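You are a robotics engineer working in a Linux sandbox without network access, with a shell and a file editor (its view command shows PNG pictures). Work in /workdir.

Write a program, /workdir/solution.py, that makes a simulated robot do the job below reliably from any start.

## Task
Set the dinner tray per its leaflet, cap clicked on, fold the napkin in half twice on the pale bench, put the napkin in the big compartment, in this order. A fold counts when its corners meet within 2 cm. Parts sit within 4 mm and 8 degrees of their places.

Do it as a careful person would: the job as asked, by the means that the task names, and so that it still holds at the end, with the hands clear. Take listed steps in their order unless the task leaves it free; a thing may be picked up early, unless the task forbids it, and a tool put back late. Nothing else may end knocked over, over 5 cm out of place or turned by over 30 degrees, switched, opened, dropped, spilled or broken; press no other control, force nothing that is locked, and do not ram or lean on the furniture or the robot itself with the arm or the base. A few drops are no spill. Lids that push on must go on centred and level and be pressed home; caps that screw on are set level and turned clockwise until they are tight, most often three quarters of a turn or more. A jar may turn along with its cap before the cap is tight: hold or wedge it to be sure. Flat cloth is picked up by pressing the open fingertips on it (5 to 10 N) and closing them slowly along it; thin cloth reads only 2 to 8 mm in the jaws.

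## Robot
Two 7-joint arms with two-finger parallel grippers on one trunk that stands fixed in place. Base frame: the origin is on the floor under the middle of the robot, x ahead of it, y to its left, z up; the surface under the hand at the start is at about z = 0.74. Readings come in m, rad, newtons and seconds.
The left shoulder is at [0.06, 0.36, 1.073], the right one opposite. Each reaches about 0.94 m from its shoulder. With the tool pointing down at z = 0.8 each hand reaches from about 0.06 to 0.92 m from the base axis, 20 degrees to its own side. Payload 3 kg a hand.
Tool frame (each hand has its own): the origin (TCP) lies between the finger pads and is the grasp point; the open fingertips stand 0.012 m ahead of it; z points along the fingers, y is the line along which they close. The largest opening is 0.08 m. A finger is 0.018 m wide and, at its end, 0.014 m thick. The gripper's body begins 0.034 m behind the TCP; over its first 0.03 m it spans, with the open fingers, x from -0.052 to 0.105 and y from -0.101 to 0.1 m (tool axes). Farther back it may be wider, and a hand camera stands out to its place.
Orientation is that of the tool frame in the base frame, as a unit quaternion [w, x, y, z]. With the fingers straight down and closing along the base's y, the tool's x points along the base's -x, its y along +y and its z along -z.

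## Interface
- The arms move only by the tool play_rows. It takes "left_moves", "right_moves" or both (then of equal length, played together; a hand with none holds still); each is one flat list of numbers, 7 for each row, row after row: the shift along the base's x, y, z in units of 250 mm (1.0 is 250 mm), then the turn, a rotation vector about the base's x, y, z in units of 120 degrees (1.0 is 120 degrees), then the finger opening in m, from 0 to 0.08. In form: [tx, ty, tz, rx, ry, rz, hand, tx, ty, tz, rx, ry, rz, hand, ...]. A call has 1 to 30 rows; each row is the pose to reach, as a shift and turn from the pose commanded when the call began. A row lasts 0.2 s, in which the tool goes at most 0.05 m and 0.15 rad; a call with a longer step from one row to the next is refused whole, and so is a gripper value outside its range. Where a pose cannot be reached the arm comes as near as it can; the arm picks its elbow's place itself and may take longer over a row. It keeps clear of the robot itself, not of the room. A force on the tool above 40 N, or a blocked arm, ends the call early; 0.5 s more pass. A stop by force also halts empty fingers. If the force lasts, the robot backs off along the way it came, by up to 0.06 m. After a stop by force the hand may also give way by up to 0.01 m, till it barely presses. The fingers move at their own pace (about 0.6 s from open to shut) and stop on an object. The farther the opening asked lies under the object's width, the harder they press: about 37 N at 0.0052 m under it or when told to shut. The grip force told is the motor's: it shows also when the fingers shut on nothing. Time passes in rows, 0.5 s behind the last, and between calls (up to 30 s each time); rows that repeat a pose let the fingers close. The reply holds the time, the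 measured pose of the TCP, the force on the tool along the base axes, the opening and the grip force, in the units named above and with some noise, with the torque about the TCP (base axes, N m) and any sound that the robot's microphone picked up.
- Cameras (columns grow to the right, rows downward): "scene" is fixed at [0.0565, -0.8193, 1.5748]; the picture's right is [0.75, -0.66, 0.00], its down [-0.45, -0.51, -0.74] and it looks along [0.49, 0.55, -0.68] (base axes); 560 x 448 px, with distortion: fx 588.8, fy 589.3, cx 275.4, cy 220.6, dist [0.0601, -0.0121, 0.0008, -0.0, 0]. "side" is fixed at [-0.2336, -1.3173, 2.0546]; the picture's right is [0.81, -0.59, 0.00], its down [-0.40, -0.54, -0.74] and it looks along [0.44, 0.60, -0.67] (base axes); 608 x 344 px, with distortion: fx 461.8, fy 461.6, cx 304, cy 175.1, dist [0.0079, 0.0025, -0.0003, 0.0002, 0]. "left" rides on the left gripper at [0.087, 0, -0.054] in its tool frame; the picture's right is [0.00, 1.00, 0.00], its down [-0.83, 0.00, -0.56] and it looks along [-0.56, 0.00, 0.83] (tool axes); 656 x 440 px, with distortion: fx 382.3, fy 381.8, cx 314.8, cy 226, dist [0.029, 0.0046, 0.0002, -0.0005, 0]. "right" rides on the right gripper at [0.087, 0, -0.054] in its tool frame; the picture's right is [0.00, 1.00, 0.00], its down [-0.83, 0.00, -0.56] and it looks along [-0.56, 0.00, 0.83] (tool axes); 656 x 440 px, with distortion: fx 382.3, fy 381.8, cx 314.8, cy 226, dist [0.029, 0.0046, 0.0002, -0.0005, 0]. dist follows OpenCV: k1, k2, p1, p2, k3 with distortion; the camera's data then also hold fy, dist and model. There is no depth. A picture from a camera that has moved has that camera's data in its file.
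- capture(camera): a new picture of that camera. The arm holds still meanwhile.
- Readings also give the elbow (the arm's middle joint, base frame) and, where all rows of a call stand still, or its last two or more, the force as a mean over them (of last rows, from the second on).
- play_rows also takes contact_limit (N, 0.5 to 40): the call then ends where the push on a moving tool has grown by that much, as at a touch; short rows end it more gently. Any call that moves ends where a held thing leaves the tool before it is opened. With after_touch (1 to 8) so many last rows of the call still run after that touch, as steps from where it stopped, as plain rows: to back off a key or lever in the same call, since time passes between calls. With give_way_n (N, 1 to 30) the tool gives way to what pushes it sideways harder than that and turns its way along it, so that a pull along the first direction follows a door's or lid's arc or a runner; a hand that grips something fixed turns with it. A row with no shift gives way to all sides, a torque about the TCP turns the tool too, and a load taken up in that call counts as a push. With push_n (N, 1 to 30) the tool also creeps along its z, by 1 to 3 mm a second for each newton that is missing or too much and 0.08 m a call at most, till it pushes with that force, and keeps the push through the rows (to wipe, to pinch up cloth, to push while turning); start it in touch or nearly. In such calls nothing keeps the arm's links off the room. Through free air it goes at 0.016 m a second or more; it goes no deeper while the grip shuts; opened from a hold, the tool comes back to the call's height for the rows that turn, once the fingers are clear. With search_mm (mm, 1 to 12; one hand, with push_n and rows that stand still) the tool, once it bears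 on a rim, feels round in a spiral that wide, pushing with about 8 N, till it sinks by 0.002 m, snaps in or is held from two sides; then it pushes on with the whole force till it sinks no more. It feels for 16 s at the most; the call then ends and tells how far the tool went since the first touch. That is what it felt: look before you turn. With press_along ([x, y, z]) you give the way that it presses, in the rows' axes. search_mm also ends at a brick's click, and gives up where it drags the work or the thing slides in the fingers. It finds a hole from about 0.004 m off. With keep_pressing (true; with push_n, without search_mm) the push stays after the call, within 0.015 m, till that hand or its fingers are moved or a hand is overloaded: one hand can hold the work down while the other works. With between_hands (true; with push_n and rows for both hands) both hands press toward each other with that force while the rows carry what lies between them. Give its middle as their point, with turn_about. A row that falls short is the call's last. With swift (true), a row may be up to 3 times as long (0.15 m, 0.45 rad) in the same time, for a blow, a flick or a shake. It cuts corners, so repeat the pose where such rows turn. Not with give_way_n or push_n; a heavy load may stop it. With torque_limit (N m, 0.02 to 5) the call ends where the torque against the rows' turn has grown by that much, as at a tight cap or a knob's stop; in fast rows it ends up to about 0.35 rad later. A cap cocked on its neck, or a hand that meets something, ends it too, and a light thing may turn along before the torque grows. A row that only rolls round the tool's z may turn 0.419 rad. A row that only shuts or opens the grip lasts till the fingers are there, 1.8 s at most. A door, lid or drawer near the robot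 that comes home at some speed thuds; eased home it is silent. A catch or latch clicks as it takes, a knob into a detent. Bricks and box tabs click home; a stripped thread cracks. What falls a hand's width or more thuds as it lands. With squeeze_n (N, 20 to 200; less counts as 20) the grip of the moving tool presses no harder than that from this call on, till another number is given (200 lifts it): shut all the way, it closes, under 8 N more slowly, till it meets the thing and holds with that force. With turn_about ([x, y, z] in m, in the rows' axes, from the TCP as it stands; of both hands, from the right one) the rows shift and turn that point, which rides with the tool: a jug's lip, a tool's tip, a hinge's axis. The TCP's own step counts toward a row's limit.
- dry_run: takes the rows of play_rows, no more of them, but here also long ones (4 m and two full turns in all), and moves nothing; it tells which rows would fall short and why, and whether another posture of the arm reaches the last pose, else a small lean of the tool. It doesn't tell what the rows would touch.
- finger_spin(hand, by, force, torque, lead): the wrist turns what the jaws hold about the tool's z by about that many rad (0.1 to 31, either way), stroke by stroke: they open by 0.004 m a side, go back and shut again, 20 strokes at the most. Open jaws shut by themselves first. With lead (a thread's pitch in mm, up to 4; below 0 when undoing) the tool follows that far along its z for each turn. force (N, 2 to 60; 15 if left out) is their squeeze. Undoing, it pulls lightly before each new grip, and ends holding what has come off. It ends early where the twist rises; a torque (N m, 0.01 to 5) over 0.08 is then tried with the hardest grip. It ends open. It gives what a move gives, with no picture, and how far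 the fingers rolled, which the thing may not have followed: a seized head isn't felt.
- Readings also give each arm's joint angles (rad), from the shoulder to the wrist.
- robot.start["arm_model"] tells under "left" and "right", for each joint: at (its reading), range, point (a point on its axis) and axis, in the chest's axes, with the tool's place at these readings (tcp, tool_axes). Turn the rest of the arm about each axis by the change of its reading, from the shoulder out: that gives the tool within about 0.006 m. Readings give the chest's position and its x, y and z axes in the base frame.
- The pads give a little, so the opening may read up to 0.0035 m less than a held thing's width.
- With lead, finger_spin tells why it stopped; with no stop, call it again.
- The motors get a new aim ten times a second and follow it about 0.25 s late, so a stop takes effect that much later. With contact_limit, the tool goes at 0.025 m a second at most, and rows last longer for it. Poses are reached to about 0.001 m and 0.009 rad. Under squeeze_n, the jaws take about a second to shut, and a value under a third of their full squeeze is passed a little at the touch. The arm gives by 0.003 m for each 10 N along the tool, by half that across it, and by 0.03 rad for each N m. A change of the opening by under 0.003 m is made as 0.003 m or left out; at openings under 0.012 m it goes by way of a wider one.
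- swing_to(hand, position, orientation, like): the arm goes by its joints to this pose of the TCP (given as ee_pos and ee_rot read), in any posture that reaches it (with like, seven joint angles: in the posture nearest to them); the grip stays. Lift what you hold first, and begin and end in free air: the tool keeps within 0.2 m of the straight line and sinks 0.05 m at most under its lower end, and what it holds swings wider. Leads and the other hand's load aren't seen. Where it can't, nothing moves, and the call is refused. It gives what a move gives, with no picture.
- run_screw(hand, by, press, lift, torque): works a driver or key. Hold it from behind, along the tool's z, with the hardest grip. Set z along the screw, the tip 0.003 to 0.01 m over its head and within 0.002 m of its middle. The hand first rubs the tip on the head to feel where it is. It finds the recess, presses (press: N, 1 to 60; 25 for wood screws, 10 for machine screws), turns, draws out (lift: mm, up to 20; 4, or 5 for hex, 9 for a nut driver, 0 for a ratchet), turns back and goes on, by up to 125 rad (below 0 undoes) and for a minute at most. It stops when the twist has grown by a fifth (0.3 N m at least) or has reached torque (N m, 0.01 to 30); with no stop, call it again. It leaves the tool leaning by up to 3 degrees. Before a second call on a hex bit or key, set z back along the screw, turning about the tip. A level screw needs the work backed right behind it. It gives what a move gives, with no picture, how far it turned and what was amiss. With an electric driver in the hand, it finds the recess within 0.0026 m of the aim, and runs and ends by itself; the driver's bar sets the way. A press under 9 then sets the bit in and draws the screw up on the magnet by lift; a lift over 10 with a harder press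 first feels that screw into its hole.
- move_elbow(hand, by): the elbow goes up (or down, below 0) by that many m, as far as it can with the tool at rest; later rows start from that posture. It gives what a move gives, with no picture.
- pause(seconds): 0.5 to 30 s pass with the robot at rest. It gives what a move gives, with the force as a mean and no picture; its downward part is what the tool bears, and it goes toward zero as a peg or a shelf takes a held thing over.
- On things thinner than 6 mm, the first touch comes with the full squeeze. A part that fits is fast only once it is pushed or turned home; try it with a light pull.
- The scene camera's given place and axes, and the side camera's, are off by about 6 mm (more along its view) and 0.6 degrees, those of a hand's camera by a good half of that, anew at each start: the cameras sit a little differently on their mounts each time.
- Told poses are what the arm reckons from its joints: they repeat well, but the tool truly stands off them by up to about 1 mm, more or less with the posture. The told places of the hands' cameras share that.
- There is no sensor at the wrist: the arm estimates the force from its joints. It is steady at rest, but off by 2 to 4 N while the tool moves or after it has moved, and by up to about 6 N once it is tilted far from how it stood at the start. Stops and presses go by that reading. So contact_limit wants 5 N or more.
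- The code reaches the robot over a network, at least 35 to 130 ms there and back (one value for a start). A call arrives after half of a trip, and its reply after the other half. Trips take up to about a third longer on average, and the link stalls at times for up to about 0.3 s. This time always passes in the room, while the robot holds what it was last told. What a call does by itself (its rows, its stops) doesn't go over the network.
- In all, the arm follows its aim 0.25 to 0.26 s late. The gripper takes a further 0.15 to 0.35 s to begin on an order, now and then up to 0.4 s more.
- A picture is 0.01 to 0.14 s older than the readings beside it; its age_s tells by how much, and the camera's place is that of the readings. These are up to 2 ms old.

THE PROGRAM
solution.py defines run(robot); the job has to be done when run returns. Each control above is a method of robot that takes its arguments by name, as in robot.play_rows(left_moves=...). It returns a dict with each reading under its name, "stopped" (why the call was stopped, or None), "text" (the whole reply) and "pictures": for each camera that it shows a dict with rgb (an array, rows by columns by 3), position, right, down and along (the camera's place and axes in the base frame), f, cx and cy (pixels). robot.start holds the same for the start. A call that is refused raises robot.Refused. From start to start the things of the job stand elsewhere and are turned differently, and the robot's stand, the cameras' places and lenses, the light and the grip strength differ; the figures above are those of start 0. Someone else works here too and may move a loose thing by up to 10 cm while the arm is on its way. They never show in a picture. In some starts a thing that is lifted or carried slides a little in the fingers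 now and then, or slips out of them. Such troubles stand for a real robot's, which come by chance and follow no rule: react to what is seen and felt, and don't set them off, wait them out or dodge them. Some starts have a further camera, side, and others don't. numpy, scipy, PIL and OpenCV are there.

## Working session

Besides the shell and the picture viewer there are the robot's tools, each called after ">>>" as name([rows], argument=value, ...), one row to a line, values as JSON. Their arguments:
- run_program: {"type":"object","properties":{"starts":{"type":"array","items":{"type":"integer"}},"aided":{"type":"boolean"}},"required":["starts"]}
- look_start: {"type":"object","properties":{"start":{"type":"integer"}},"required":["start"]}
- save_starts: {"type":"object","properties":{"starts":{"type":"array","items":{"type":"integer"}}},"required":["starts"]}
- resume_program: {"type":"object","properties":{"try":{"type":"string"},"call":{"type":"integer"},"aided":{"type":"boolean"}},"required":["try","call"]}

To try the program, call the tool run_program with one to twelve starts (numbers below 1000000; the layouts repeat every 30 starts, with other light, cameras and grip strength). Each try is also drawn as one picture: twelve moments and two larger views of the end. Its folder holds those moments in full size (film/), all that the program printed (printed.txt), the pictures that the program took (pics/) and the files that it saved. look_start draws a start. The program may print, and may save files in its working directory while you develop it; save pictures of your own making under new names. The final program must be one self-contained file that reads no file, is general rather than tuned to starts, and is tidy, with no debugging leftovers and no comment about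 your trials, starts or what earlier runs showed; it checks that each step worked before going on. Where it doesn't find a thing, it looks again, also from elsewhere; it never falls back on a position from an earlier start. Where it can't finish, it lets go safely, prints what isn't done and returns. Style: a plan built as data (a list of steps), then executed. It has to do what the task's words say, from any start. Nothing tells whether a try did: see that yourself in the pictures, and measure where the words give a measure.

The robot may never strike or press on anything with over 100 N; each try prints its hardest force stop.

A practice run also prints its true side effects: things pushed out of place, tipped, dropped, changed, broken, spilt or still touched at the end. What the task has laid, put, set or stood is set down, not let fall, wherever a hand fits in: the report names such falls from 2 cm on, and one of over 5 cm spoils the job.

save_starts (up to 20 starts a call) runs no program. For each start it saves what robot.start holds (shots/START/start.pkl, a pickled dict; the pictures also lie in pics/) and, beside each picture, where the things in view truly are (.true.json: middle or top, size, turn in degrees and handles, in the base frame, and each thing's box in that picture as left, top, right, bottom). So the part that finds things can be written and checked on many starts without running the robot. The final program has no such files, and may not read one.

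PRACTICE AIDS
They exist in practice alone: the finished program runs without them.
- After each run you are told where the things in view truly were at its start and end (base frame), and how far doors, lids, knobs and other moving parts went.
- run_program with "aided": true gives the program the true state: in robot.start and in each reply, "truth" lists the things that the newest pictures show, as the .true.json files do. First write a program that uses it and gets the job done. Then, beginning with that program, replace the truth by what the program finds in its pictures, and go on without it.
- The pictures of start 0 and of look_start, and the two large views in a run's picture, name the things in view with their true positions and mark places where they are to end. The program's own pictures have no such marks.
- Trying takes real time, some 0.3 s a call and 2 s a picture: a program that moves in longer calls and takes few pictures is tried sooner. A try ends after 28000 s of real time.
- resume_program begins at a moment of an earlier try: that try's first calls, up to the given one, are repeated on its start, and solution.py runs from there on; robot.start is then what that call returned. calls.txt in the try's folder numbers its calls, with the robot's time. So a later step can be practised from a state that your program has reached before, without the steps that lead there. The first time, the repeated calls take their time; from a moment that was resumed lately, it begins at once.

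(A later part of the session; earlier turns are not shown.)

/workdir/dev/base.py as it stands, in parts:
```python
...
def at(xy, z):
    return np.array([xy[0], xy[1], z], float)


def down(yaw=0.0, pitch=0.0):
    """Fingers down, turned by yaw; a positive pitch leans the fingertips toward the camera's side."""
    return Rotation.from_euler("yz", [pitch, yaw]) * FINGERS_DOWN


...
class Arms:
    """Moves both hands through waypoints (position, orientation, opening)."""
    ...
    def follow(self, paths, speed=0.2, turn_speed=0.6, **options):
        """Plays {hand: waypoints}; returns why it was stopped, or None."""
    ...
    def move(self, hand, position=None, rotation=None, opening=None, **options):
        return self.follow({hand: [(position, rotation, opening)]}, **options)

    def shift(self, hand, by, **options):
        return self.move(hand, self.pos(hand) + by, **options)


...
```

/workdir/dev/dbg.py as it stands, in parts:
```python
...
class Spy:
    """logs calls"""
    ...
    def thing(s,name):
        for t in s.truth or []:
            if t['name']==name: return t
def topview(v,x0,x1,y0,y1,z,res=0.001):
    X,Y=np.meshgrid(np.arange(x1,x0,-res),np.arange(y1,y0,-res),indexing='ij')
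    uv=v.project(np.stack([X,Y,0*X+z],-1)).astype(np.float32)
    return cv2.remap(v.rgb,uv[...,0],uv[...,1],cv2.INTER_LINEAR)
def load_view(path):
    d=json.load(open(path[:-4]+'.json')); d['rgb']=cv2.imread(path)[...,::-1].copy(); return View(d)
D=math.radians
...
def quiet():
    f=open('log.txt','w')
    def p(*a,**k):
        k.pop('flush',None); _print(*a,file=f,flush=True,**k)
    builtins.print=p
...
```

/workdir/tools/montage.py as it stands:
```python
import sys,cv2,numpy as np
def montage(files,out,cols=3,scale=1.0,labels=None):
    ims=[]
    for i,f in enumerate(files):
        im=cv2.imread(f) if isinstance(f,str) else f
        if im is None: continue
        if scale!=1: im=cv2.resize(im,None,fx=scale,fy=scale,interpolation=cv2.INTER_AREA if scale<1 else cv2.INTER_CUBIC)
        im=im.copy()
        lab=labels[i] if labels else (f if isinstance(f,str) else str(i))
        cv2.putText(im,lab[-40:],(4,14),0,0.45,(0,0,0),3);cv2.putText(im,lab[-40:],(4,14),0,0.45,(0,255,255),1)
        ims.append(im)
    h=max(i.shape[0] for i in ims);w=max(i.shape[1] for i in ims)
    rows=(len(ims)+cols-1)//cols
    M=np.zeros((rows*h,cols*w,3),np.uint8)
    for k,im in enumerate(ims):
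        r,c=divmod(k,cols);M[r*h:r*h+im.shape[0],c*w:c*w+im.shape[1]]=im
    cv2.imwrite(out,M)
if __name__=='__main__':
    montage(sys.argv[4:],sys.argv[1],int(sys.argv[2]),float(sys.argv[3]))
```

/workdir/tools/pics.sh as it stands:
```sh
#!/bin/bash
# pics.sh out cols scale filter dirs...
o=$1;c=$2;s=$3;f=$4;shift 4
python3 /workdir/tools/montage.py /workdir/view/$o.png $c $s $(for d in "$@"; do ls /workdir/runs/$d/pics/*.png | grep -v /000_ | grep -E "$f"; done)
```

>>> run_program(starts=[3,9,27], aided=true)

```text
start 3: the program ran to its end; ended at 42 s after 27 calls; force stops 1, the hardest at 40 N; side effects: none; picture: runs/007_start3/film.png
truly, at the start (base frame, m): tea cup middle [0.434, 0.193, 0.78], turned -90.0 degrees; dipping dish middle [0.434, 0.111, 0.757], turned -90.0 degrees; vinegar flask middle [0.433, 0.035, 0.779], turned -90.0 degrees; tea cup lid middle [0.512, 0.152, 0.758], turned -90.0 degrees; walnut chopstick middle [0.345, 0.113, 0.759], turned -90.0 degrees; walnut chopstick middle [0.379, 0.113, 0.759], turned -90.0 degrees; flask cap middle [0.511, 0.062, 0.754], turned -90.0 degrees; napkin middle [0.672, 0.265, 0.757], its own corners [[0.613, 0.327, 0.741], [0.594, 0.187, 0.741], [0.751, 0.199, 0.741], [0.734, 0.344, 0.741]], 25% lying open; pale bench top [0.696, -0.25, 0.74], turned -90.0 degrees; big compartment top [0.576, -0.525, 0.745], turned -90.0 degrees; dinner tray leaflet middle [0.826, -0.26, 0.873], turned -95.0 degrees; grey prep tray middle [0.437, 0.113, 0.748], turned -90.0 degrees; bamboo peg middle [0.509, 0.525, 0.791], turned -90.0 degrees; bamboo peg middle [0.553, 0.525, 0.791], turned -90.0 degrees; bamboo peg middle [0.465, 0.525, 0.791], turned -90.0 degrees; bamboo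 peg middle [0.597, 0.525, 0.791], turned -90.0 degrees
truly, at the end (base frame, m): tea cup middle [0.434, 0.193, 0.78], turned -90.0 degrees; dipping dish middle [0.434, 0.111, 0.757], turned -90.0 degrees; vinegar flask middle [0.433, 0.035, 0.779], turned -90.0 degrees; tea cup lid middle [0.512, 0.152, 0.758], turned -90.0 degrees; walnut chopstick middle [0.345, 0.113, 0.759], turned -90.0 degrees; walnut chopstick middle [0.379, 0.113, 0.759], turned -90.0 degrees; flask cap middle [0.511, 0.062, 0.754], turned -90.0 degrees; napkin middle [0.499, -0.215, 0.742], its own corners [[0.346, -0.06, 0.741], [0.352, -0.366, 0.741], [0.647, -0.375, 0.741], [0.65, -0.054, 0.741]], 95% lying open; pale bench top [0.696, -0.25, 0.74], turned -90.0 degrees; big compartment top [0.576, -0.525, 0.745], turned -90.0 degrees; bamboo peg middle [0.465, 0.525, 0.791], turned -90.0 degrees; bamboo peg middle [0.509, 0.525, 0.791], turned -90.0 degrees; bamboo peg middle [0.553, 0.525, 0.791], turned -90.0 degrees; grey prep tray middle [0.437, 0.113, 0.748], turned -90.0 degrees; bamboo peg middle [0.597, 0.525, 0.791], turned -90.0 degrees; bamboo peg middle [0.465, 0.57, 0.791], turned -90.0 degrees

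start 9: the program ran to its end; ended at 52 s after 27 calls; force stops 0; side effects: none; picture: runs/007_start9/film.png
truly, at the start (base frame, m): tea cup middle [0.429, 0.186, 0.78], turned -89.0 degrees; dipping dish middle [0.43, 0.104, 0.757], turned -89.0 degrees; vinegar flask middle [0.431, 0.028, 0.779], turned -89.0 degrees; tea cup lid middle [0.507, 0.147, 0.758], turned -89.0 degrees; walnut chopstick middle [0.341, 0.105, 0.759], turned -89.0 degrees; walnut chopstick middle [0.375, 0.105, 0.759], turned -89.0 degrees; flask cap middle [0.508, 0.057, 0.754], turned -89.0 degrees; napkin middle [0.672, 0.265, 0.757], its own corners [[0.613, 0.327, 0.741], [0.594, 0.187, 0.741], [0.751, 0.199, 0.741], [0.734, 0.344, 0.741]], 25% lying open; pale bench top [0.696, -0.25, 0.74], turned -90.0 degrees; big compartment top [0.576, -0.525, 0.745], turned -90.0 degrees; dinner tray leaflet middle [0.87, -0.243, 0.873], turned -84.0 degrees; bamboo peg middle [0.597, 0.525, 0.791], turned -90.0 degrees; bamboo peg middle [0.553, 0.525, 0.791], turned -90.0 degrees; dinner tray middle [0.521, -0.525, 0.748], turned -90.0 degrees; bamboo peg middle [0.509, 0.525, 0.791], turned -90.0 degrees; chopstick cup middle [0.686, 0.548, 0.79], turned -90.0 degrees
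truly, at the end (base frame, m): tea cup middle [0.429, 0.186, 0.78], turned -89.0 degrees; dipping dish middle [0.43, 0.104, 0.757], turned -89.0 degrees; vinegar flask middle [0.431, 0.028, 0.779], turned -89.0 degrees; tea cup lid middle [0.507, 0.147, 0.758], turned -89.0 degrees; walnut chopstick middle [0.341, 0.105, 0.759], turned -89.0 degrees; walnut chopstick middle [0.375, 0.105, 0.759], turned -89.0 degrees; flask cap middle [0.508, 0.057, 0.754], turned -89.0 degrees; napkin middle [0.497, -0.203, 0.743], its own corners [[0.358, -0.059, 0.751], [0.371, -0.325, 0.741], [0.655, -0.349, 0.741], [0.624, -0.03, 0.741]], 85% lying open; pale bench top [0.696, -0.25, 0.74], turned -90.0 degrees; big compartment top [0.576, -0.525, 0.745], turned -90.0 degrees; bamboo peg middle [0.465, 0.525, 0.791], turned -90.0 degrees; bamboo peg middle [0.509, 0.525, 0.791], turned -90.0 degrees; bamboo peg middle [0.553, 0.525, 0.791], turned -90.0 degrees; grey prep tray middle [0.433, 0.106, 0.748], turned -89.0 degrees; bamboo peg middle [0.597, 0.525, 0.791], turned -90.0 degrees; bamboo peg middle [0.465, 0.57, 0.791], turned -90.0 degrees

start 27: the program ran to its end; ended at 45 s after 27 calls; force stops 1, the hardest at 40 N; side effects: none; picture: runs/007_start27/film.png
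truly, at the start (base frame, m): tea cup middle [0.429, 0.186, 0.78], turned -89.0 degrees; dipping dish middle [0.43, 0.104, 0.757], turned -89.0 degrees; vinegar flask middle [0.431, 0.028, 0.779], turned -89.0 degrees; tea cup lid middle [0.508, 0.146, 0.758], turned -89.0 degrees; walnut chopstick middle [0.341, 0.105, 0.759], turned -89.0 degrees; walnut chopstick middle [0.375, 0.105, 0.759], turned -89.0 degrees; flask cap middle [0.508, 0.056, 0.754], turned -89.0 degrees; napkin middle [0.672, 0.265, 0.757], its own corners [[0.613, 0.327, 0.741], [0.594, 0.187, 0.741], [0.751, 0.199, 0.741], [0.734, 0.344, 0.741]], 25% lying open; pale bench top [0.696, -0.25, 0.74], turned -90.0 degrees; big compartment top [0.576, -0.525, 0.745], turned -90.0 degrees; grey prep tray middle [0.433, 0.106, 0.748], turned -89.0 degrees; dinner tray leaflet middle [0.874, -0.24, 0.873], turned -87.0 degrees; bamboo peg middle [0.509, 0.525, 0.791], turned -90.0 degrees; bamboo peg middle [0.553, 0.525, 0.791], turned -90.0 degrees; bamboo peg middle [0.465, 0.525, 0.791], turned -90.0 degrees; bamboo peg middle [0.597, 0.525, 0.791], turned -90.0 degrees
truly, at the end (base frame, m): tea cup middle [0.429, 0.186, 0.78], turned -89.0 degrees; dipping dish middle [0.43, 0.104, 0.757], turned -89.0 degrees; vinegar flask middle [0.431, 0.028, 0.779], turned -89.0 degrees; tea cup lid middle [0.508, 0.146, 0.758], turned -89.0 degrees; walnut chopstick middle [0.341, 0.105, 0.759], turned -89.0 degrees; walnut chopstick middle [0.375, 0.105, 0.759], turned -89.0 degrees; flask cap middle [0.508, 0.056, 0.754], turned -89.0 degrees; napkin middle [0.67, 0.263, 0.757], its own corners [[0.612, 0.33, 0.741], [0.585, 0.179, 0.741], [0.752, 0.199, 0.741], [0.734, 0.344, 0.741]],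 27% lying open; pale bench top [0.696, -0.25, 0.74], turned -90.0 degrees; big compartment top [0.576, -0.525, 0.745], turned -90.0 degrees; bamboo peg middle [0.465, 0.525, 0.791], turned -90.0 degrees; bamboo peg middle [0.509, 0.525, 0.791], turned -90.0 degrees; bamboo peg middle [0.553, 0.525, 0.791], turned -90.0 degrees; grey prep tray middle [0.433, 0.106, 0.748], turned -89.0 degrees; bamboo peg middle [0.597, 0.525, 0.791], turned -90.0 degrees; bamboo peg middle [0.465, 0.57, 0.791], turned -90.0 degrees
```

```bash
cd /workdir; grep -hE "push_n|SHORT|left the" runs/007_start*/log.txt | cut -c1-330; tools/pics.sh m1 6 0.5 'left|right' 007_start3 007_start9 007_start27
```

```text
  #7 play_rows {'push_n': 7} rt=17.6 t=15.8 | r[2] [0.6179, 0.2115, 0.7535] F[0.5, 3.1, 6.8] o=0.0026 g=2.4
  #9 play_rows {} rt=4.8 t=17.2 | r[10] [0.6207, 0.1691, 0.7893] F[0.3, 0.5, -0.5] o=0.0 g=17.3 || stopped in row 4 (right hand): the held thing left the tool; the commanded pose is now the measured one
  #15 play_rows {'push_n': 7} rt=1.1 t=24.8 | l[2] [0.6337, 0.3039, 0.8511] F[1.0, 1.5, 1.9] o=0.0 g=17.6 || stops so far: 1, the hardest at 40 N
  #7 play_rows {'push_n': 7} rt=4.7 t=11.3 | r[2] [0.6088, 0.2013, 0.7537] F[-1.1, 1.9, 7.4] o=0.0019 g=40.9
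  #15 play_rows {'push_n': 7} rt=8.4 t=22.8 | l[2] [0.5542, 0.2605, 0.7606] F[-3.1, -0.5, 6.6] o=0.0018 g=41.4 || stops so far: 1, the hardest at 40 N
  #7 play_rows {'push_n': 7} rt=14.6 t=15.0 | r[2] [0.6147, 0.2085, 0.7536] F[-0.5, 0.7, 7.0] o=0.0025 g=3.7
  #15 play_rows {'push_n': 7} rt=17.1 t=31.7 | l[2] [0.5616, 0.2723, 0.7543] F[1.0, -1.8, 6.8] o=0.003 g=3.9
```

View /workdir/view/m1.png

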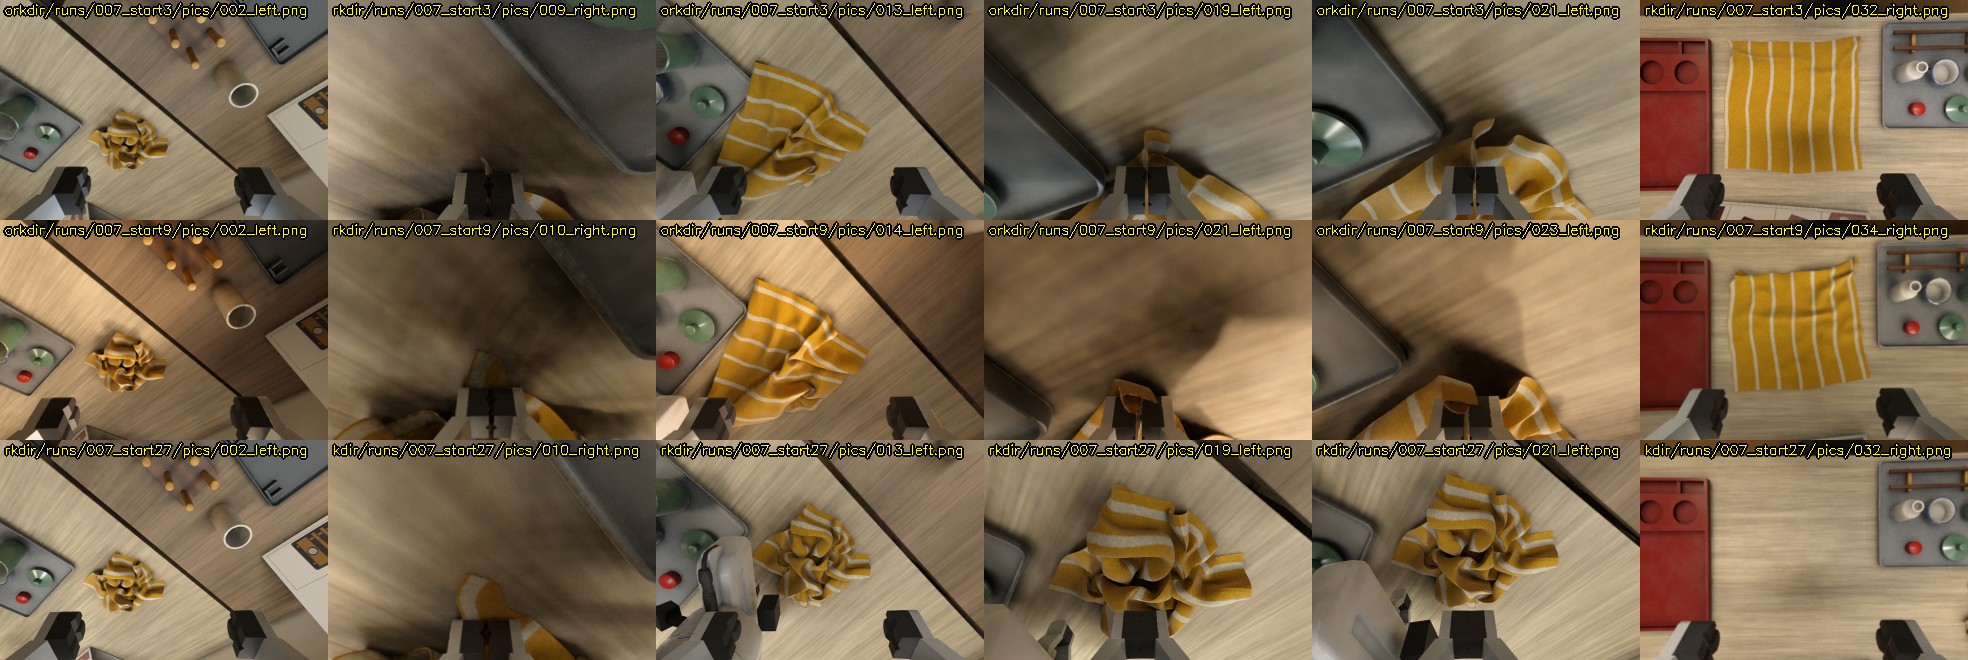

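```bash
cd /workdir; grep -h "hardest at" runs/007_start3/log.txt | head -1 | cut -c1-400; cat > solution.py <<'E'
import sys; sys.path.insert(0,'/workdir/dev')
from dbg import *
def run(robot):
    quiet(); robot=Spy(robot); A=Arms(robot)
    def cap(c):
        r=robot.capture(camera=c); t=robot.thing('napkin'); print('napkin',t and (t['own_corners'],t['top_z'],t['lies_open'])); return np.array(t['own_corners'])
    h='right'
    C=cap(h)
    A.move(h,[0.5,-0.2,0.9],down(0),0.04)
    tests=[('pos',0.04),('pos_sq',0.04),('push_sq',0.04),('push',0.04),('pos_steps',0.04),('pos_sq',0.06),('pos_sq',0.03)]
    spots=[(0.60,-0.12),(0.60,-0.21),(0.60,-0.31),(0.50,-0.31),(0.5,-0.21),(0.5,-0.12),(0.42,-0.2)]
    for (m,o),xy in zip(tests,spots):
        print('TEST',m,o)
        A.follow({h:[(at(xy,0.80),down(0),o),(at(xy,0.762),)]},squeeze_n=200)
        A.move(h,at(xy,0.745),speed=0.02,contact_limit=6)
        if m.startswith('pos'):
            A.shift(h,[0,0,-0.002])
            if m=='pos': A.follow({h:[(None,None,0)]*2})
            elif m=='pos_steps': A.follow({h:[(None,None,g) for g in (0.03,0.02,0.012,0,0)]})
            else: A.follow({h:[(None,None,0)]*2},squeeze_n=40)
        elif m=='push_sq': A.follow({h:[(None,None,0)]*2},push_n=7,squeeze_n=40)
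        else: A.follow({h:[(None,None,0)]*2},push_n=7)
        A.shift(h,[0,0,0.03]); cap(h)
        A.move(h,at(xy,0.757)); A.move(h,None,None,o); A.shift(h,[0,0,0.04])
E
```

```text
  #13 play_rows {} rt=6.0 t=19.4 | l[5] [0.5548, 0.2605, 0.766] F[-2.1, -0.2, 2.7] o=0.04 g=0.2 || stops so far: 1, the hardest at 40 N / stopped in row 5 (left hand): the force on the tool passed its limit at 40 N (the readings are from after the stop); the commanded pose is now the measured one
```

>>> resume_program(try="007_start3", call=27, aided=true)

```text
start 3: the program ran to its end; ended at 136 s after 63 calls; force stops 1, the hardest at 40 N; side effects: none; picture: runs/008_start3/film.png
truly, at the start (base frame, m): tea cup middle [0.434, 0.193, 0.78], turned -90.0 degrees; dipping dish middle [0.434, 0.111, 0.757], turned -90.0 degrees; vinegar flask middle [0.433, 0.035, 0.779], turned -90.0 degrees; tea cup lid middle [0.512, 0.152, 0.758], turned -90.0 degrees; walnut chopstick middle [0.345, 0.113, 0.759], turned -90.0 degrees; walnut chopstick middle [0.379, 0.113, 0.759], turned -90.0 degrees; flask cap middle [0.511, 0.062, 0.754], turned -90.0 degrees; napkin middle [0.672, 0.265, 0.757], its own corners [[0.613, 0.327, 0.741], [0.594, 0.187, 0.741], [0.751, 0.199, 0.741], [0.734, 0.344, 0.741]], 25% lying open; pale bench top [0.696, -0.25, 0.74], turned -90.0 degrees; big compartment top [0.576, -0.525, 0.745], turned -90.0 degrees; dinner tray leaflet middle [0.826, -0.26, 0.873], turned -95.0 degrees; grey prep tray middle [0.437, 0.113, 0.748], turned -90.0 degrees; bamboo peg middle [0.509, 0.525, 0.791], turned -90.0 degrees; bamboo peg middle [0.553, 0.525, 0.791], turned -90.0 degrees; bamboo peg middle [0.465, 0.525, 0.791], turned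 -90.0 degrees; bamboo peg middle [0.597, 0.525, 0.791], turned -90.0 degrees
truly, at the end (base frame, m): tea cup middle [0.434, 0.193, 0.78], turned -90.0 degrees; dipping dish middle [0.434, 0.111, 0.757], turned -90.0 degrees; vinegar flask middle [0.433, 0.035, 0.779], turned -90.0 degrees; tea cup lid middle [0.512, 0.152, 0.758], turned -90.0 degrees; walnut chopstick middle [0.345, 0.113, 0.759], turned -90.0 degrees; walnut chopstick middle [0.379, 0.113, 0.759], turned -90.0 degrees; flask cap middle [0.511, 0.062, 0.754], turned -90.0 degrees; napkin middle [0.506, -0.203, 0.744], its own corners [[0.339, -0.069, 0.741], [0.363, -0.347, 0.744], [0.666, -0.349, 0.742], [0.621, -0.033, 0.741]], 86% lying open; pale bench top [0.696, -0.25, 0.74], turned -90.0 degrees; big compartment top [0.576, -0.525, 0.745], turned -90.0 degrees; grey prep tray middle [0.437, 0.113, 0.748], turned -90.0 degrees; dinner tray middle [0.521, -0.525, 0.748], turned -90.0 degrees; bamboo peg middle [0.465, 0.525, 0.791], turned -90.0 degrees; bamboo peg middle [0.509, 0.525, 0.791], turned -90.0 degrees; bamboo peg middle [0.553, 0.525, 0.791], turned -90.0 degrees; bamboo peg middle [0.597, 0.525, 0.791], turned -90.0 degrees
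```

```bash
cd /workdir; d=$(ls -t runs | head -1); echo $d; cut -c1-200 runs/$d/log.txt | sed 's/play_rows//; s/|| stops so far.*//'; tools/pics.sh m1 4 0.6 'left|right' $d
```

```text
008_start3
  #1 capture {'camera': 'right'} rt=0.8
napkin ([[0.346, -0.06, 0.741], [0.352, -0.366, 0.741], [0.647, -0.375, 0.741], [0.65, -0.054, 0.741]], 0.76, 0.95)
  #2  {} rt=1.3 t=43.5 | r[6] [0.5003, -0.2006, 0.9] F[1.6, 1.5, 2.2] o=0.0398 g=0.1 
TEST pos 0.04
  #3  {'squeeze_n': 200} rt=1.6 t=45.4 | r[6] [0.6004, -0.119, 0.762] F[1.1, 1.6, 0.7] o=0.0398 g=0.0 
  #4  {'contact_limit': 6} rt=2.8 t=46.9 | r[5] [0.6004, -0.12, 0.7537] F[2.0, 2.6, 1.4] o=0.0398 g=0.0 
  #5  {} rt=2.2 t=47.6 | r[1] [0.6005, -0.1199, 0.7536] F[1.1, 2.4, 4.8] o=0.0398 g=0.0 
  #6  {} rt=14.7 t=53.4 | r[2] [0.6007, -0.1201, 0.7536] F[2.8, 1.8, 4.0] o=0.0022 g=7.8 
  #7  {} rt=3.3 t=54.2 | r[1] [0.5993, -0.1205, 0.7805] F[1.4, 0.3, -1.0] o=0.002 g=7.8 
  #8 capture {'camera': 'right'} rt=1.4
napkin ([[0.345, -0.052, 0.741], [0.354, -0.363, 0.747], [0.665, -0.348, 0.741], [0.653, -0.085, 0.741]], 0.785, 0.92)
  #9  {} rt=2.6 t=55.1 | r[1] [0.6012, -0.1191, 0.7579] F[1.1, 1.7, 0.2] o=0.002 g=7.6 
  #10  {} rt=2.7 t=56.3 | r[1] [0.6011, -0.1193, 0.7577] F[1.1, 1.6, 0.0] o=0.04 g=0.1 
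  #11  {} rt=1.2 t=57.3 | r[2] [0.6009, -0.1195, 0.7984] F[0.5, 0.0, -0.9] o=0.04 g=0.0 
TEST pos_sq 0.04
  #12  {'squeeze_n': 200} rt=1.6 t=58.8 | r[4] [0.5999, -0.2106, 0.7623] F[1.3, 2.5, 0.3] o=0.04 g=0.2 
  #13  {'contact_limit': 6} rt=3.2 t=60.2 | r[5] [0.5999, -0.2094, 0.7536] F[1.8, 1.2, 0.4] o=0.04 g=0.1 
  #14  {} rt=1.9 t=61.0 | r[1] [0.6001, -0.2093, 0.7534] F[1.0, 0.6, 4.2] o=0.04 g=0.1 
  #15  {'squeeze_n': 40} rt=12.9 t=66.8 | r[2] [0.6008, -0.2095, 0.7536] F[0.9, 2.8, 3.7] o=0.002 g=7.1 
  #16  {} rt=2.8 t=67.6 | r[1] [0.5998, -0.2101, 0.7814] F[0.9, 1.7, -0.8] o=0.002 g=7.2 
  #17 capture {'camera': 'right'} rt=1.3
napkin ([[0.345, -0.052, 0.741], [0.368, -0.363, 0.749], [0.666, -0.325, 0.741], [0.658, -0.063, 0.741]], 0.784, 0.89)
  #18  {} rt=2.5 t=68.5 | r[1] [0.5996, -0.2094, 0.7578] F[1.1, 1.2, -0.1] o=0.002 g=7.5 
  #19  {} rt=2.6 t=69.7 | r[1] [0.5996, -0.2096, 0.7575] F[1.3, 1.0, -0.4] o=0.04 g=0.1 
  #20  {} rt=1.2 t=70.6 | r[2] [0.6002, -0.2095, 0.7976] F[1.2, 0.5, -0.6] o=0.04 g=0.0 
TEST push_sq 0.04
  #21  {'squeeze_n': 200} rt=1.6 t=72.0 | r[4] [0.5999, -0.3103, 0.7623] F[1.9, -0.5, 0.9] o=0.04 g=0.1 
  #22  {'contact_limit': 6} rt=4.2 t=73.4 | r[5] [0.6, -0.3101, 0.7537] F[1.0, -0.2, 1.9] o=0.04 g=0.1 
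  #23  {'push_n': 7, 'squeeze_n': 40} rt=13.4 t=79.2 | r[2] [0.6008, -0.3099, 0.7534] F[-0.5, -0.3, 6.4] o=0.0025 g=4.2 
  #24  {} rt=4.2 t=80.6 | r[1] [0.6003, -0.3099, 0.7818] F[0.9, 0.8, -1.6] o=0.0019 g=40.6 
  #25 capture {'camera': 'right'} rt=1.3
napkin ([[0.346, -0.054, 0.741], [0.371, -0.366, 0.749], [0.656, -0.337, 0.775], [0.658, -0.062, 0.741]], 0.783, 0.89)
  #26  {} rt=2.3 t=81.5 | r[1] [0.5997, -0.3098, 0.7573] F[1.2, 1.8, 1.0] o=0.0019 g=40.9 
  #27  {} rt=2.8 t=82.8 | r[1] [0.5996, -0.3098, 0.7569] F[1.4, 1.8, 0.9] o=0.0398 g=0.1 
  #28  {} rt=1.6 t=83.8 | r[2] [0.599, -0.3101, 0.7966] F[2.1, -0.5, -1.1] o=0.0398 g=0.0 
TEST push 0.04
  #29  {'squeeze_n': 200} rt=1.4 t=85.2 | r[4] [0.4998, -0.3098, 0.7624] F[0.5, 0.2, 1.5] o=0.0398 g=0.1 
  #30  {'contact_limit': 6} rt=3.7 t=86.7 | r[5] [0.5012, -0.3105, 0.7538] F[2.3, 1.5, 1.5] o=0.0398 g=0.0 
  #31  {'push_n': 7} rt=5.2 t=88.4 | r[2] [0.5009, -0.31, 0.7536] F[0.3, 1.0, 8.2] o=0.0018 g=41.2 
  #32  {} rt=2.2 t=89.2 | r[1] [0.5007, -0.31, 0.7811] F[-0.5, 1.2, -0.8] o=0.0018 g=41.1 
  #33 capture {'camera': 'right'} rt=1.3
napkin ([[0.345, -0.063, 0.741], [0.38, -0.373, 0.741], [0.658, -0.365, 0.741], [0.657, -0.062, 0.741]], 0.783, 0.89)
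  #34  {} rt=2.0 t=90.1 | r[1] [0.4998, -0.3096, 0.7565] F[1.7, 0.0, 0.5] o=0.0018 g=41.4 
  #35  {} rt=2.5 t=91.4 | r[1] [0.4996, -0.3102, 0.7576] F[2.2, 0.1, 0.2] o=0.0398 g=0.0 
  #36  {} rt=1.9 t=92.4 | r[2] [0.4999, -0.31, 0.7966] F[3.5, 2.0, -1.0] o=0.0398 g=0.1 
TEST pos_steps 0.04
  #37  {'squeeze_n': 200} rt=1.0 t=93.9 | r[4] [0.5005, -0.2097, 0.7625] F[-0.6, 1.2, 0.3] o=0.0398 g=0.0 
  #38  {'contact_limit': 6} rt=2.1 t=95.4 | r[5] [0.5002, -0.2097, 0.7536] F[-0.9, 1.8, 1.0] o=0.0398 g=0.1 
  #39  {} rt=1.3 t=96.2 | r[1] [0.5003, -0.2096, 0.7535] F[-2.6, 1.5, 6.5] o=0.0398 g=0.1 
  #40  {} rt=20.9 t=108.2 | r[5] [0.5005, -0.2098, 0.7536] F[-0.5, 2.6, 4.9] o=0.0029 g=8.1 
  #41  {} rt=2.8 t=109.0 | r[1] [0.4997, -0.2106, 0.7813] F[1.3, 2.2, -0.6] o=0.0022 g=4.1 
  #42 capture {'camera': 'right'} rt=1.3
napkin ([[0.356, -0.073, 0.741], [0.382, -0.361, 0.746], [0.654, -0.359, 0.743], [0.635, -0.062, 0.741]], 0.781, 0.8)
  #43  {} rt=1.8 t=109.8 | r[1] [0.4998, -0.2101, 0.7574] F[0.3, 1.9, 1.4] o=0.0022 g=4.6 
  #44  {} rt=2.7 t=111.1 | r[1] [0.4998, -0.2101, 0.7574] F[0.3, 2.0, 1.0] o=0.0401 g=0.1 
  #45  {} rt=1.5 t=112.0 | r[2] [0.5001, -0.2104, 0.7965] F[1.3, 0.3, -1.6] o=0.0401 g=0.0 
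TEST pos_sq 0.06
  #46  {'squeeze_n': 200} rt=1.5 t=113.4 | r[4] [0.5002, -0.1189, 0.7627] F[-0.5, 0.7, 0.8] o=0.0601 g=0.1 
  #47  {'contact_limit': 6} rt=2.9 t=114.9 | r[5] [0.5004, -0.1206, 0.7537] F[1.0, 0.3, 1.4] o=0.0601 g=0.1 
  #48  {} rt=2.9 t=115.7 | r[1] [0.5003, -0.1202, 0.7536] F[0.2, -0.5, 5.5] o=0.0601 g=0.0 
  #49  {'squeeze_n': 40} rt=16.0 t=121.5 | r[2] [0.5003, -0.1194, 0.7537] F[0.7, 2.1, 7.1] o=0.0026 g=4.5 
  #50  {} rt=4.8 t=122.9 | r[1] [0.4997, -0.1196, 0.7814] F[2.4, 0.3, -0.9] o=0.0019 g=41.7 
  #51 capture {'camera': 'right'} rt=1.3
napkin ([[0.368, -0.055, 0.741], [0.378, -0.366, 0.744], [0.665, -0.348, 0.742], [0.6, -0.041, 0.741]], 0.791, 0.83)
  #52  {} rt=2.5 t=123.8 | r[1] [0.4997, -0.12, 0.7571] F[1.5, 2.8, 0.1] o=0.0019 g=41.3 
  #53  {} rt=3.9 t=125.1 | r[1] [0.4996, -0.1202, 0.757] F[1.5, 2.6, 0.2] o=0.0602 g=0.0 
  #54  {} rt=1.5 t=126.1 | r[2] [0.5005, -0.1205, 0.7964] F[1.2, 1.7, -0.2] o=0.0602 g=0.1 
TEST pos_sq 0.03
  #55  {'squeeze_n': 200} rt=1.2 t=127.5 | r[4] [0.4194, -0.1997, 0.763] F[-0.7, 1.4, 0.1] o=0.0304 g=0.0 
  #56  {'contact_limit': 6} rt=3.6 t=129.0 | r[5] [0.4202, -0.1998, 0.7537] F[0.8, 1.4, -0.1] o=0.0203 g=0.0 
  #57  {} rt=2.2 t=129.8 | r[1] [0.4202, -0.1994, 0.7536] F[1.5, 1.7, 1.2] o=0.0304 g=0.1 
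  #58  {'squeeze_n': 40} rt=6.3 t=132.2 | r[2] [0.4207, -0.1995, 0.7534] F[-1.9, -0.1, 16.5] o=0.0013 g=41.0 
  #59  {} rt=2.7 t=133.2 | r[1] [0.4196, -0.2002, 0.781] F[1.8, 2.2, 0.4] o=0.0013 g=41.1 
  #60 capture {'camera': 'right'} rt=1.3
napkin ([[0.338, -0.073, 0.741], [0.363, -0.346, 0.744], [0.666, -0.349, 0.743], [0.621, -0.033, 0.741]], 0.779, 0.86)
  #61  {} rt=1.9 t=134.2 | r[1] [0.4204, -0.2005, 0.7576] F[1.4, 2.5, 0.9] o=0.0013 g=41.0 
  #62  {} rt=2.6 t=135.4 | r[1] [0.4204, -0.2005, 0.7576] F[1.3, 2.4, 0.8] o=0.0304 g=0.1 
  #63  {} rt=1.0 t=136.4 | r[2] [0.4199, -0.2003, 0.7966] F[0.6, 1.7, -0.5] o=0.0304 g=0.0 
```

View /workdir/view/m1.png

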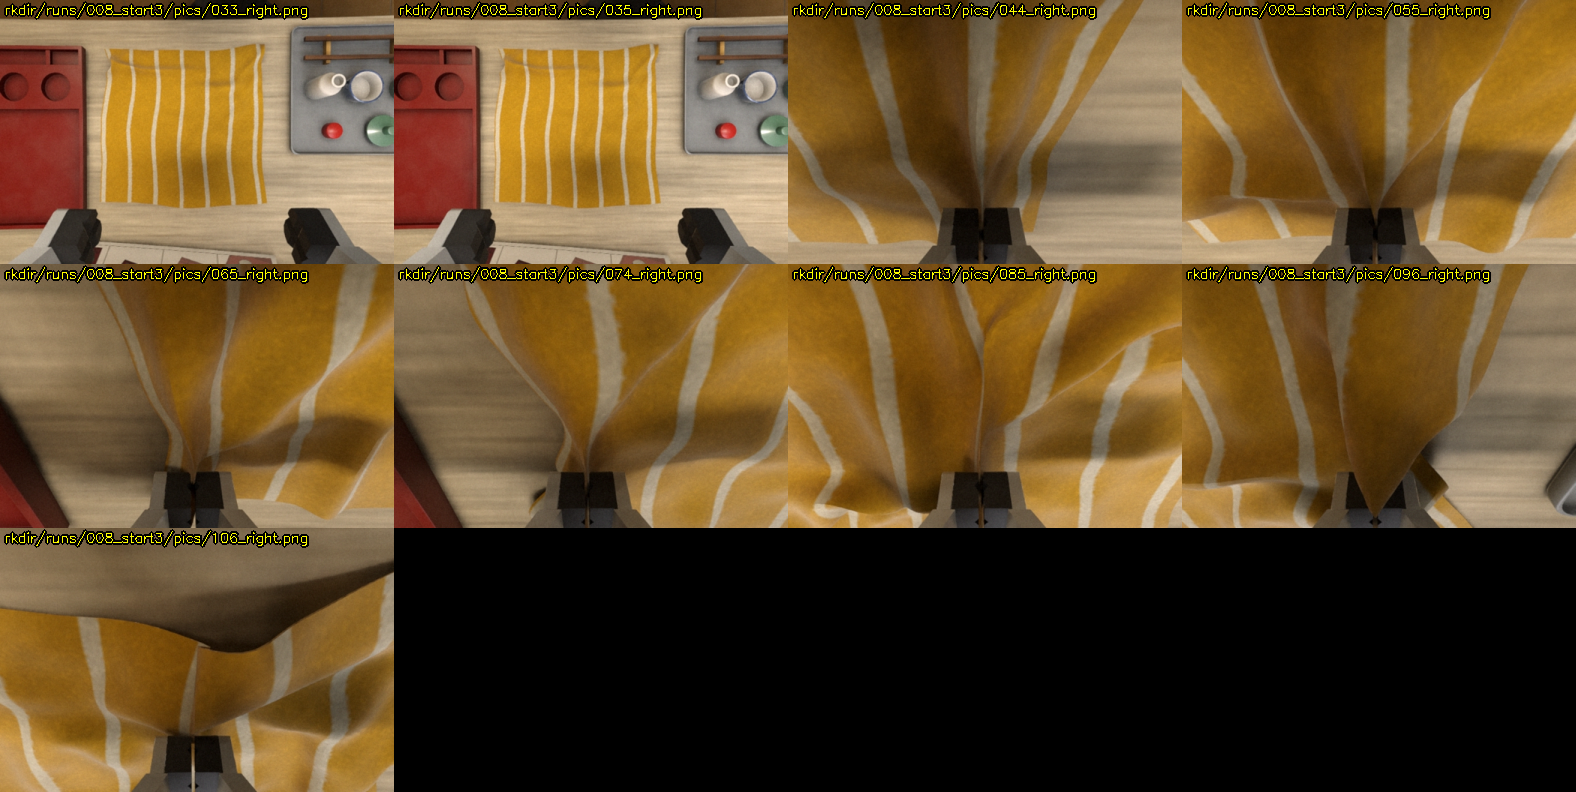

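```bash
cd /workdir; cat > solution.py <<'E'
import sys; sys.path.insert(0,'/workdir/dev')
from dbg import *
def run(robot):
    quiet(); robot=Spy(robot); A=Arms(robot)
    def aim(h,target,dist,yaw,pitch):
        R=down(yaw,pitch); along=R.apply([-0.5626,0,0.8267])
        A.move(h,np.array(target)-along*dist-R.apply([0.087,0,-0.054]),R); return robot.capture(camera=h)
    robot.capture(camera='right')
    L=np.array([0.873-0.0965,-0.265]);a=D(-4)
    c=at(L,0.74)+Rotation.from_euler('z',a).apply([0.134*0.12,-0.15,0.265*0.12])
    aim('right',c,0.135,a,D(-29))
    aim('right',c+[0.0,0.1,0.02],0.135,a,D(-29))
    A.move('right',[0.5,-0.25,1.0],down(0))
    aim('left',[0.5,-0.25,1.03],0.33,D(-90),D(-56))
    A.move('right',[0.5,-0.25,1.0],down(D(-90)))
    robot.capture(camera='left')
    A.move('right',[0.5,-0.25,1.0],down(D(90)))
    robot.capture(camera='left')
    aim('left',[0.5,-0.25,1.03],0.33,D(-90),D(-80))
    A.move('right',[0.5,-0.25,1.0],down(D(90),D(-60)))
    robot.capture(camera='left')
E
```

```text
(no output)
```

>>> run_program(starts=[0])

```text
start 0: the program ran to its end; ended at 21 s after 16 calls; force stops 0; side effects: none; picture: runs/009_start0/film.png
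truly, at the start (base frame, m): tea cup middle [0.459, 0.168, 0.78], turned -90.0 degrees; dipping dish middle [0.459, 0.086, 0.757], turned -90.0 degrees; vinegar flask middle [0.459, 0.01, 0.779], turned -90.0 degrees; tea cup lid middle [0.537, 0.128, 0.758], turned -90.0 degrees; walnut chopstick middle [0.37, 0.088, 0.759], turned -90.0 degrees; walnut chopstick middle [0.404, 0.088, 0.759], turned -90.0 degrees; flask cap middle [0.537, 0.038, 0.754], turned -90.0 degrees; napkin middle [0.672, 0.264, 0.757], its own corners [[0.613, 0.327, 0.741], [0.594, 0.187, 0.741], [0.751, 0.198, 0.741], [0.734, 0.344, 0.741]], 25% lying open; pale bench top [0.696, -0.25, 0.74], turned -90.0 degrees; big compartment top [0.576, -0.525, 0.745], turned -90.0 degrees; bamboo peg middle [0.597, 0.525, 0.791], turned -90.0 degrees; bamboo peg middle [0.553, 0.525, 0.791], turned -90.0 degrees; bamboo peg middle [0.509, 0.525, 0.791], turned -90.0 degrees; chopstick cup middle [0.686, 0.548, 0.79], turned -90.0 degrees; bamboo peg middle [0.597, 0.57, 0.791], turned -90.0 degrees; bamboo peg middle [0.465, 0.525, 0.791], turned -90.0 degrees
truly, at the end (base frame, m): tea cup middle [0.459, 0.168, 0.78], turned -90.0 degrees; dipping dish middle [0.459, 0.086, 0.757], turned -90.0 degrees; vinegar flask middle [0.459, 0.01, 0.779], turned -90.0 degrees; tea cup lid middle [0.537, 0.128, 0.758], turned -90.0 degrees; walnut chopstick middle [0.37, 0.088, 0.759], turned -90.0 degrees; walnut chopstick middle [0.404, 0.088, 0.759], turned -90.0 degrees; flask cap middle [0.537, 0.038, 0.754], turned -90.0 degrees; napkin middle [0.672, 0.264, 0.757], its own corners [[0.613, 0.327, 0.741], [0.594, 0.187, 0.741], [0.751, 0.198, 0.741], [0.734, 0.344, 0.741]], 25% lying open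; pale bench top [0.696, -0.25, 0.74], turned -90.0 degrees; big compartment top [0.576, -0.525, 0.745], turned -90.0 degrees; grey prep tray middle [0.462, 0.088, 0.748], turned -90.0 degrees; dinner tray middle [0.521, -0.525, 0.748], turned -90.0 degrees; dinner tray leaflet middle [0.873, -0.265, 0.873], turned -94.0 degrees
```

```bash
cd /workdir; d=$(ls -t runs | head -1); echo $d; grep -E "SHORT|stopped" runs/$d/log.txt | cut -c1-300; python3 - <<E
import cv2,sys,glob
sys.path.insert(0,'tools')
from montage import montage
f=sorted(glob.glob('runs/$d/pics/*.png'))[5:]
print(f)
montage([cv2.rotate(cv2.imread(x),cv2.ROTATE_180) for x in f],'view/m1.png',3,1)
E
```

```text
009_start0
  #11 play_rows {} rt=4.5 t=18.8 | r[27] [0.5, -0.2501, 1.0002] F[-0.3, -0.8, 0.0] o=0.0801 g=0.1 || right hand SHORT: row 11 (row 11: joint 2, 7 at its end (1 is at the shoulder); short by 0.001 m and 0.105 rad)
  #15 play_rows {} rt=1.1 t=21.1 | r[18] [0.4994, -0.2519, 1.0007] F[0.7, -0.3, -0.1] o=0.0801 g=0.1 || right hand SHORT: row 1 (row 1: joint 2, 7 at its end (1 is at the shoulder); short by 0.001 m and 0.105 rad)
['runs/009_start0/pics/003_right.png', 'runs/009_start0/pics/005_right.png', 'runs/009_start0/pics/009_left.png', 'runs/009_start0/pics/012_left.png', 'runs/009_start0/pics/014_left.png', 'runs/009_start0/pics/017_left.png', 'runs/009_start0/pics/019_left.png']
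```

View /workdir/view/m1.png

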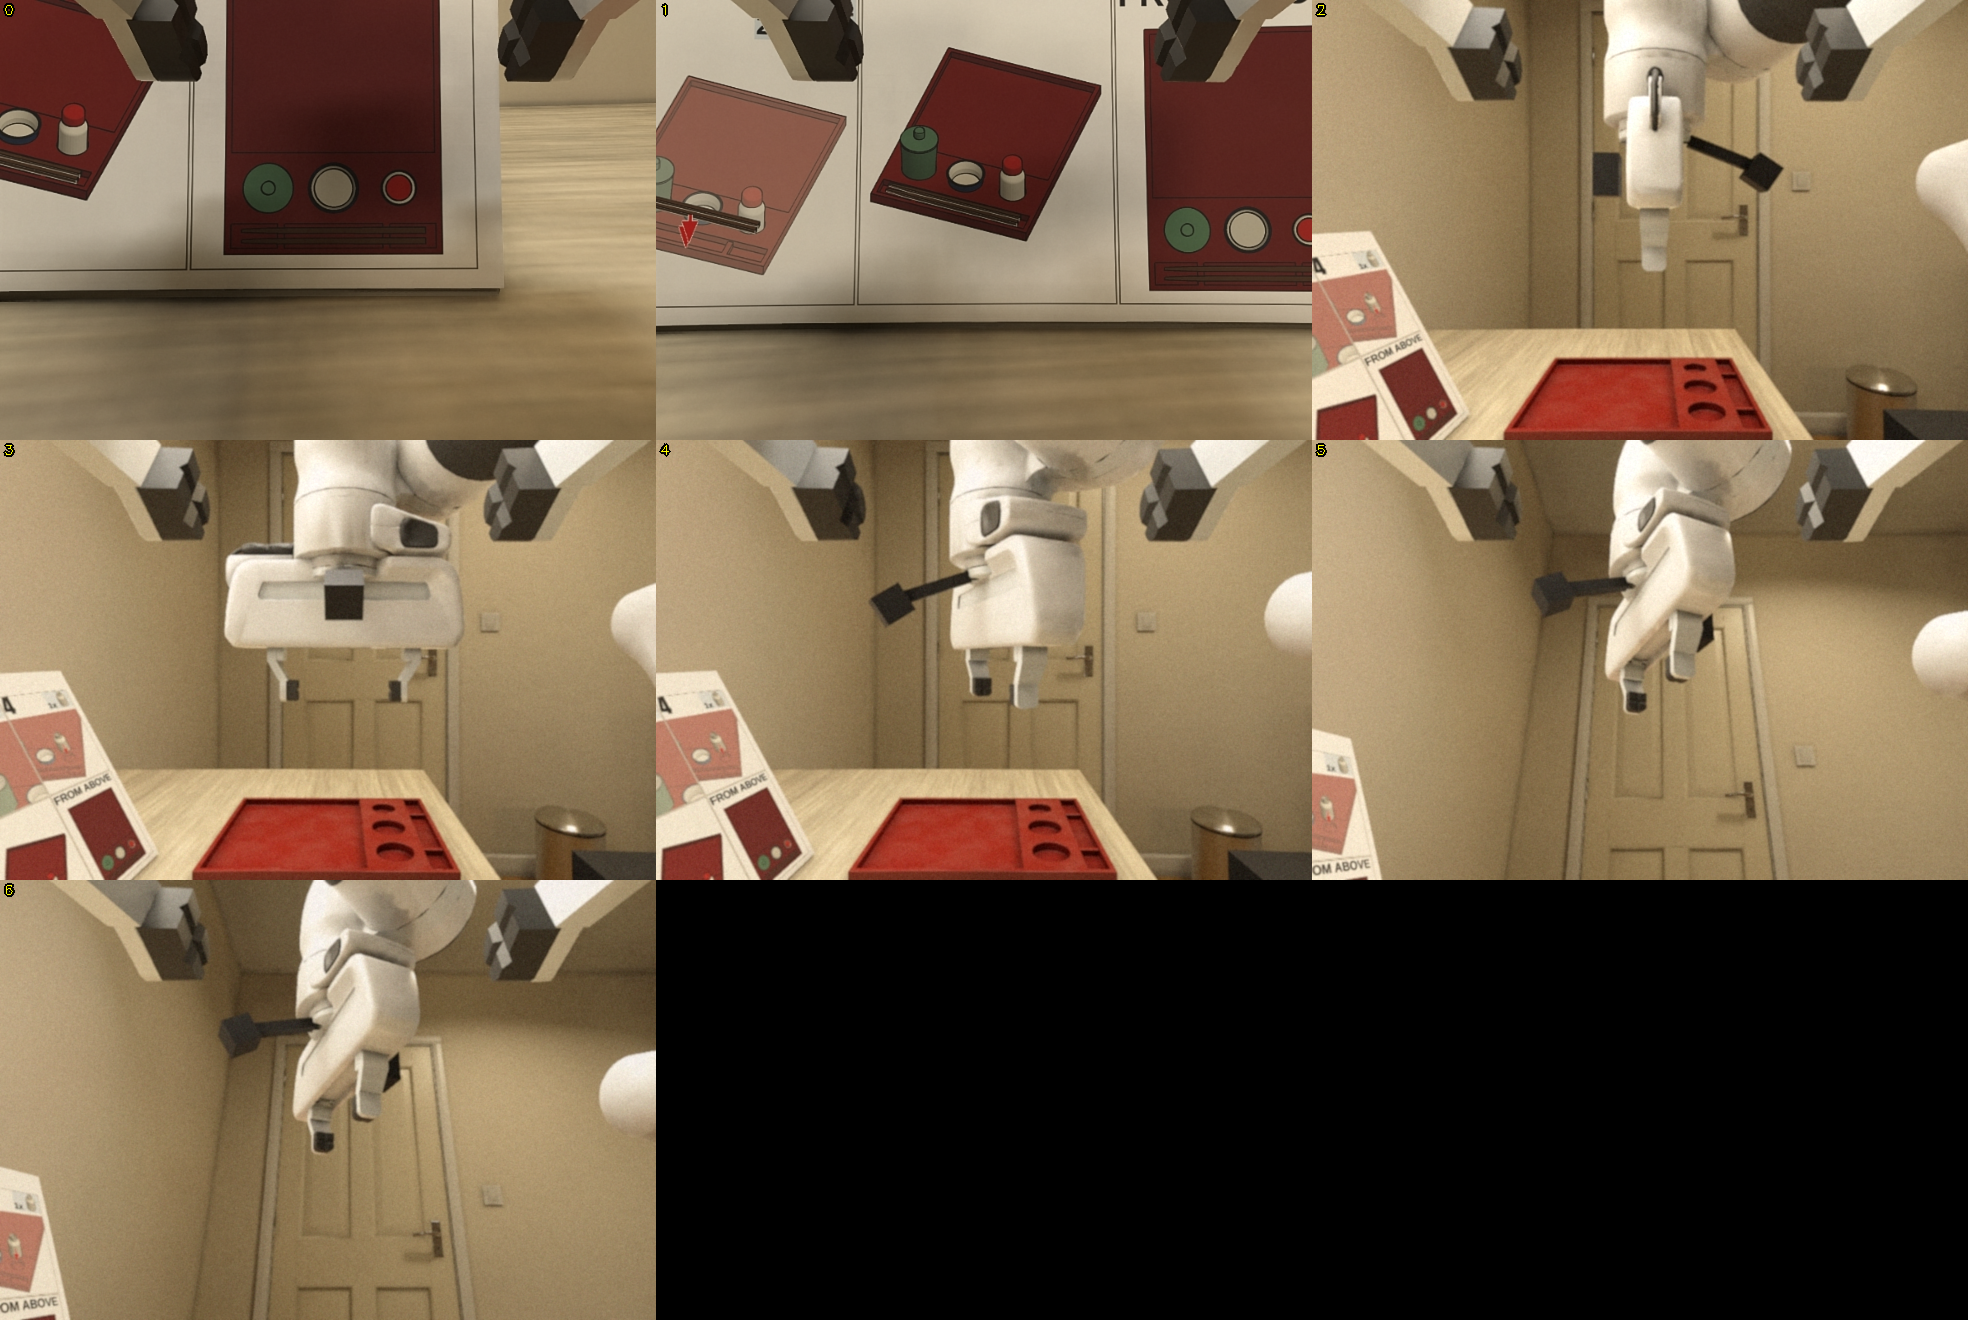

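```bash
cd /workdir; python3 - <<'E'
import sys; sys.path.insert(0,'dev')
from dbg import *
v=load_view('runs/009_start0/pics/003_right.png')
K=np.array([[v.f[0],0,v.centre[0]],[0,v.f[1],v.centre[1]],[0,0,1]])
im=cv2.undistort(v.rgb[...,::-1].copy(),K,v.dist); im=cv2.rotate(im,cv2.ROTATE_180)
c=im[140:270,210:460].astype(np.float32)
c=np.clip((c/110)**0.7*255,0,255).astype(np.uint8)
a=cv2.resize(c,None,fx=6,fy=6,interpolation=cv2.INTER_CUBIC)
v=load_view('runs/003_start0/pics/011_right.png')
t=topview(v,0.34,0.49,-0.66,-0.39,0.757,0.00018)[...,::-1]
print(t.shape)
cv2.imwrite('view/m1.png',np.vstack([a,t[:,:1500]]))
E
```

```text
(834, 1500, 3)
```

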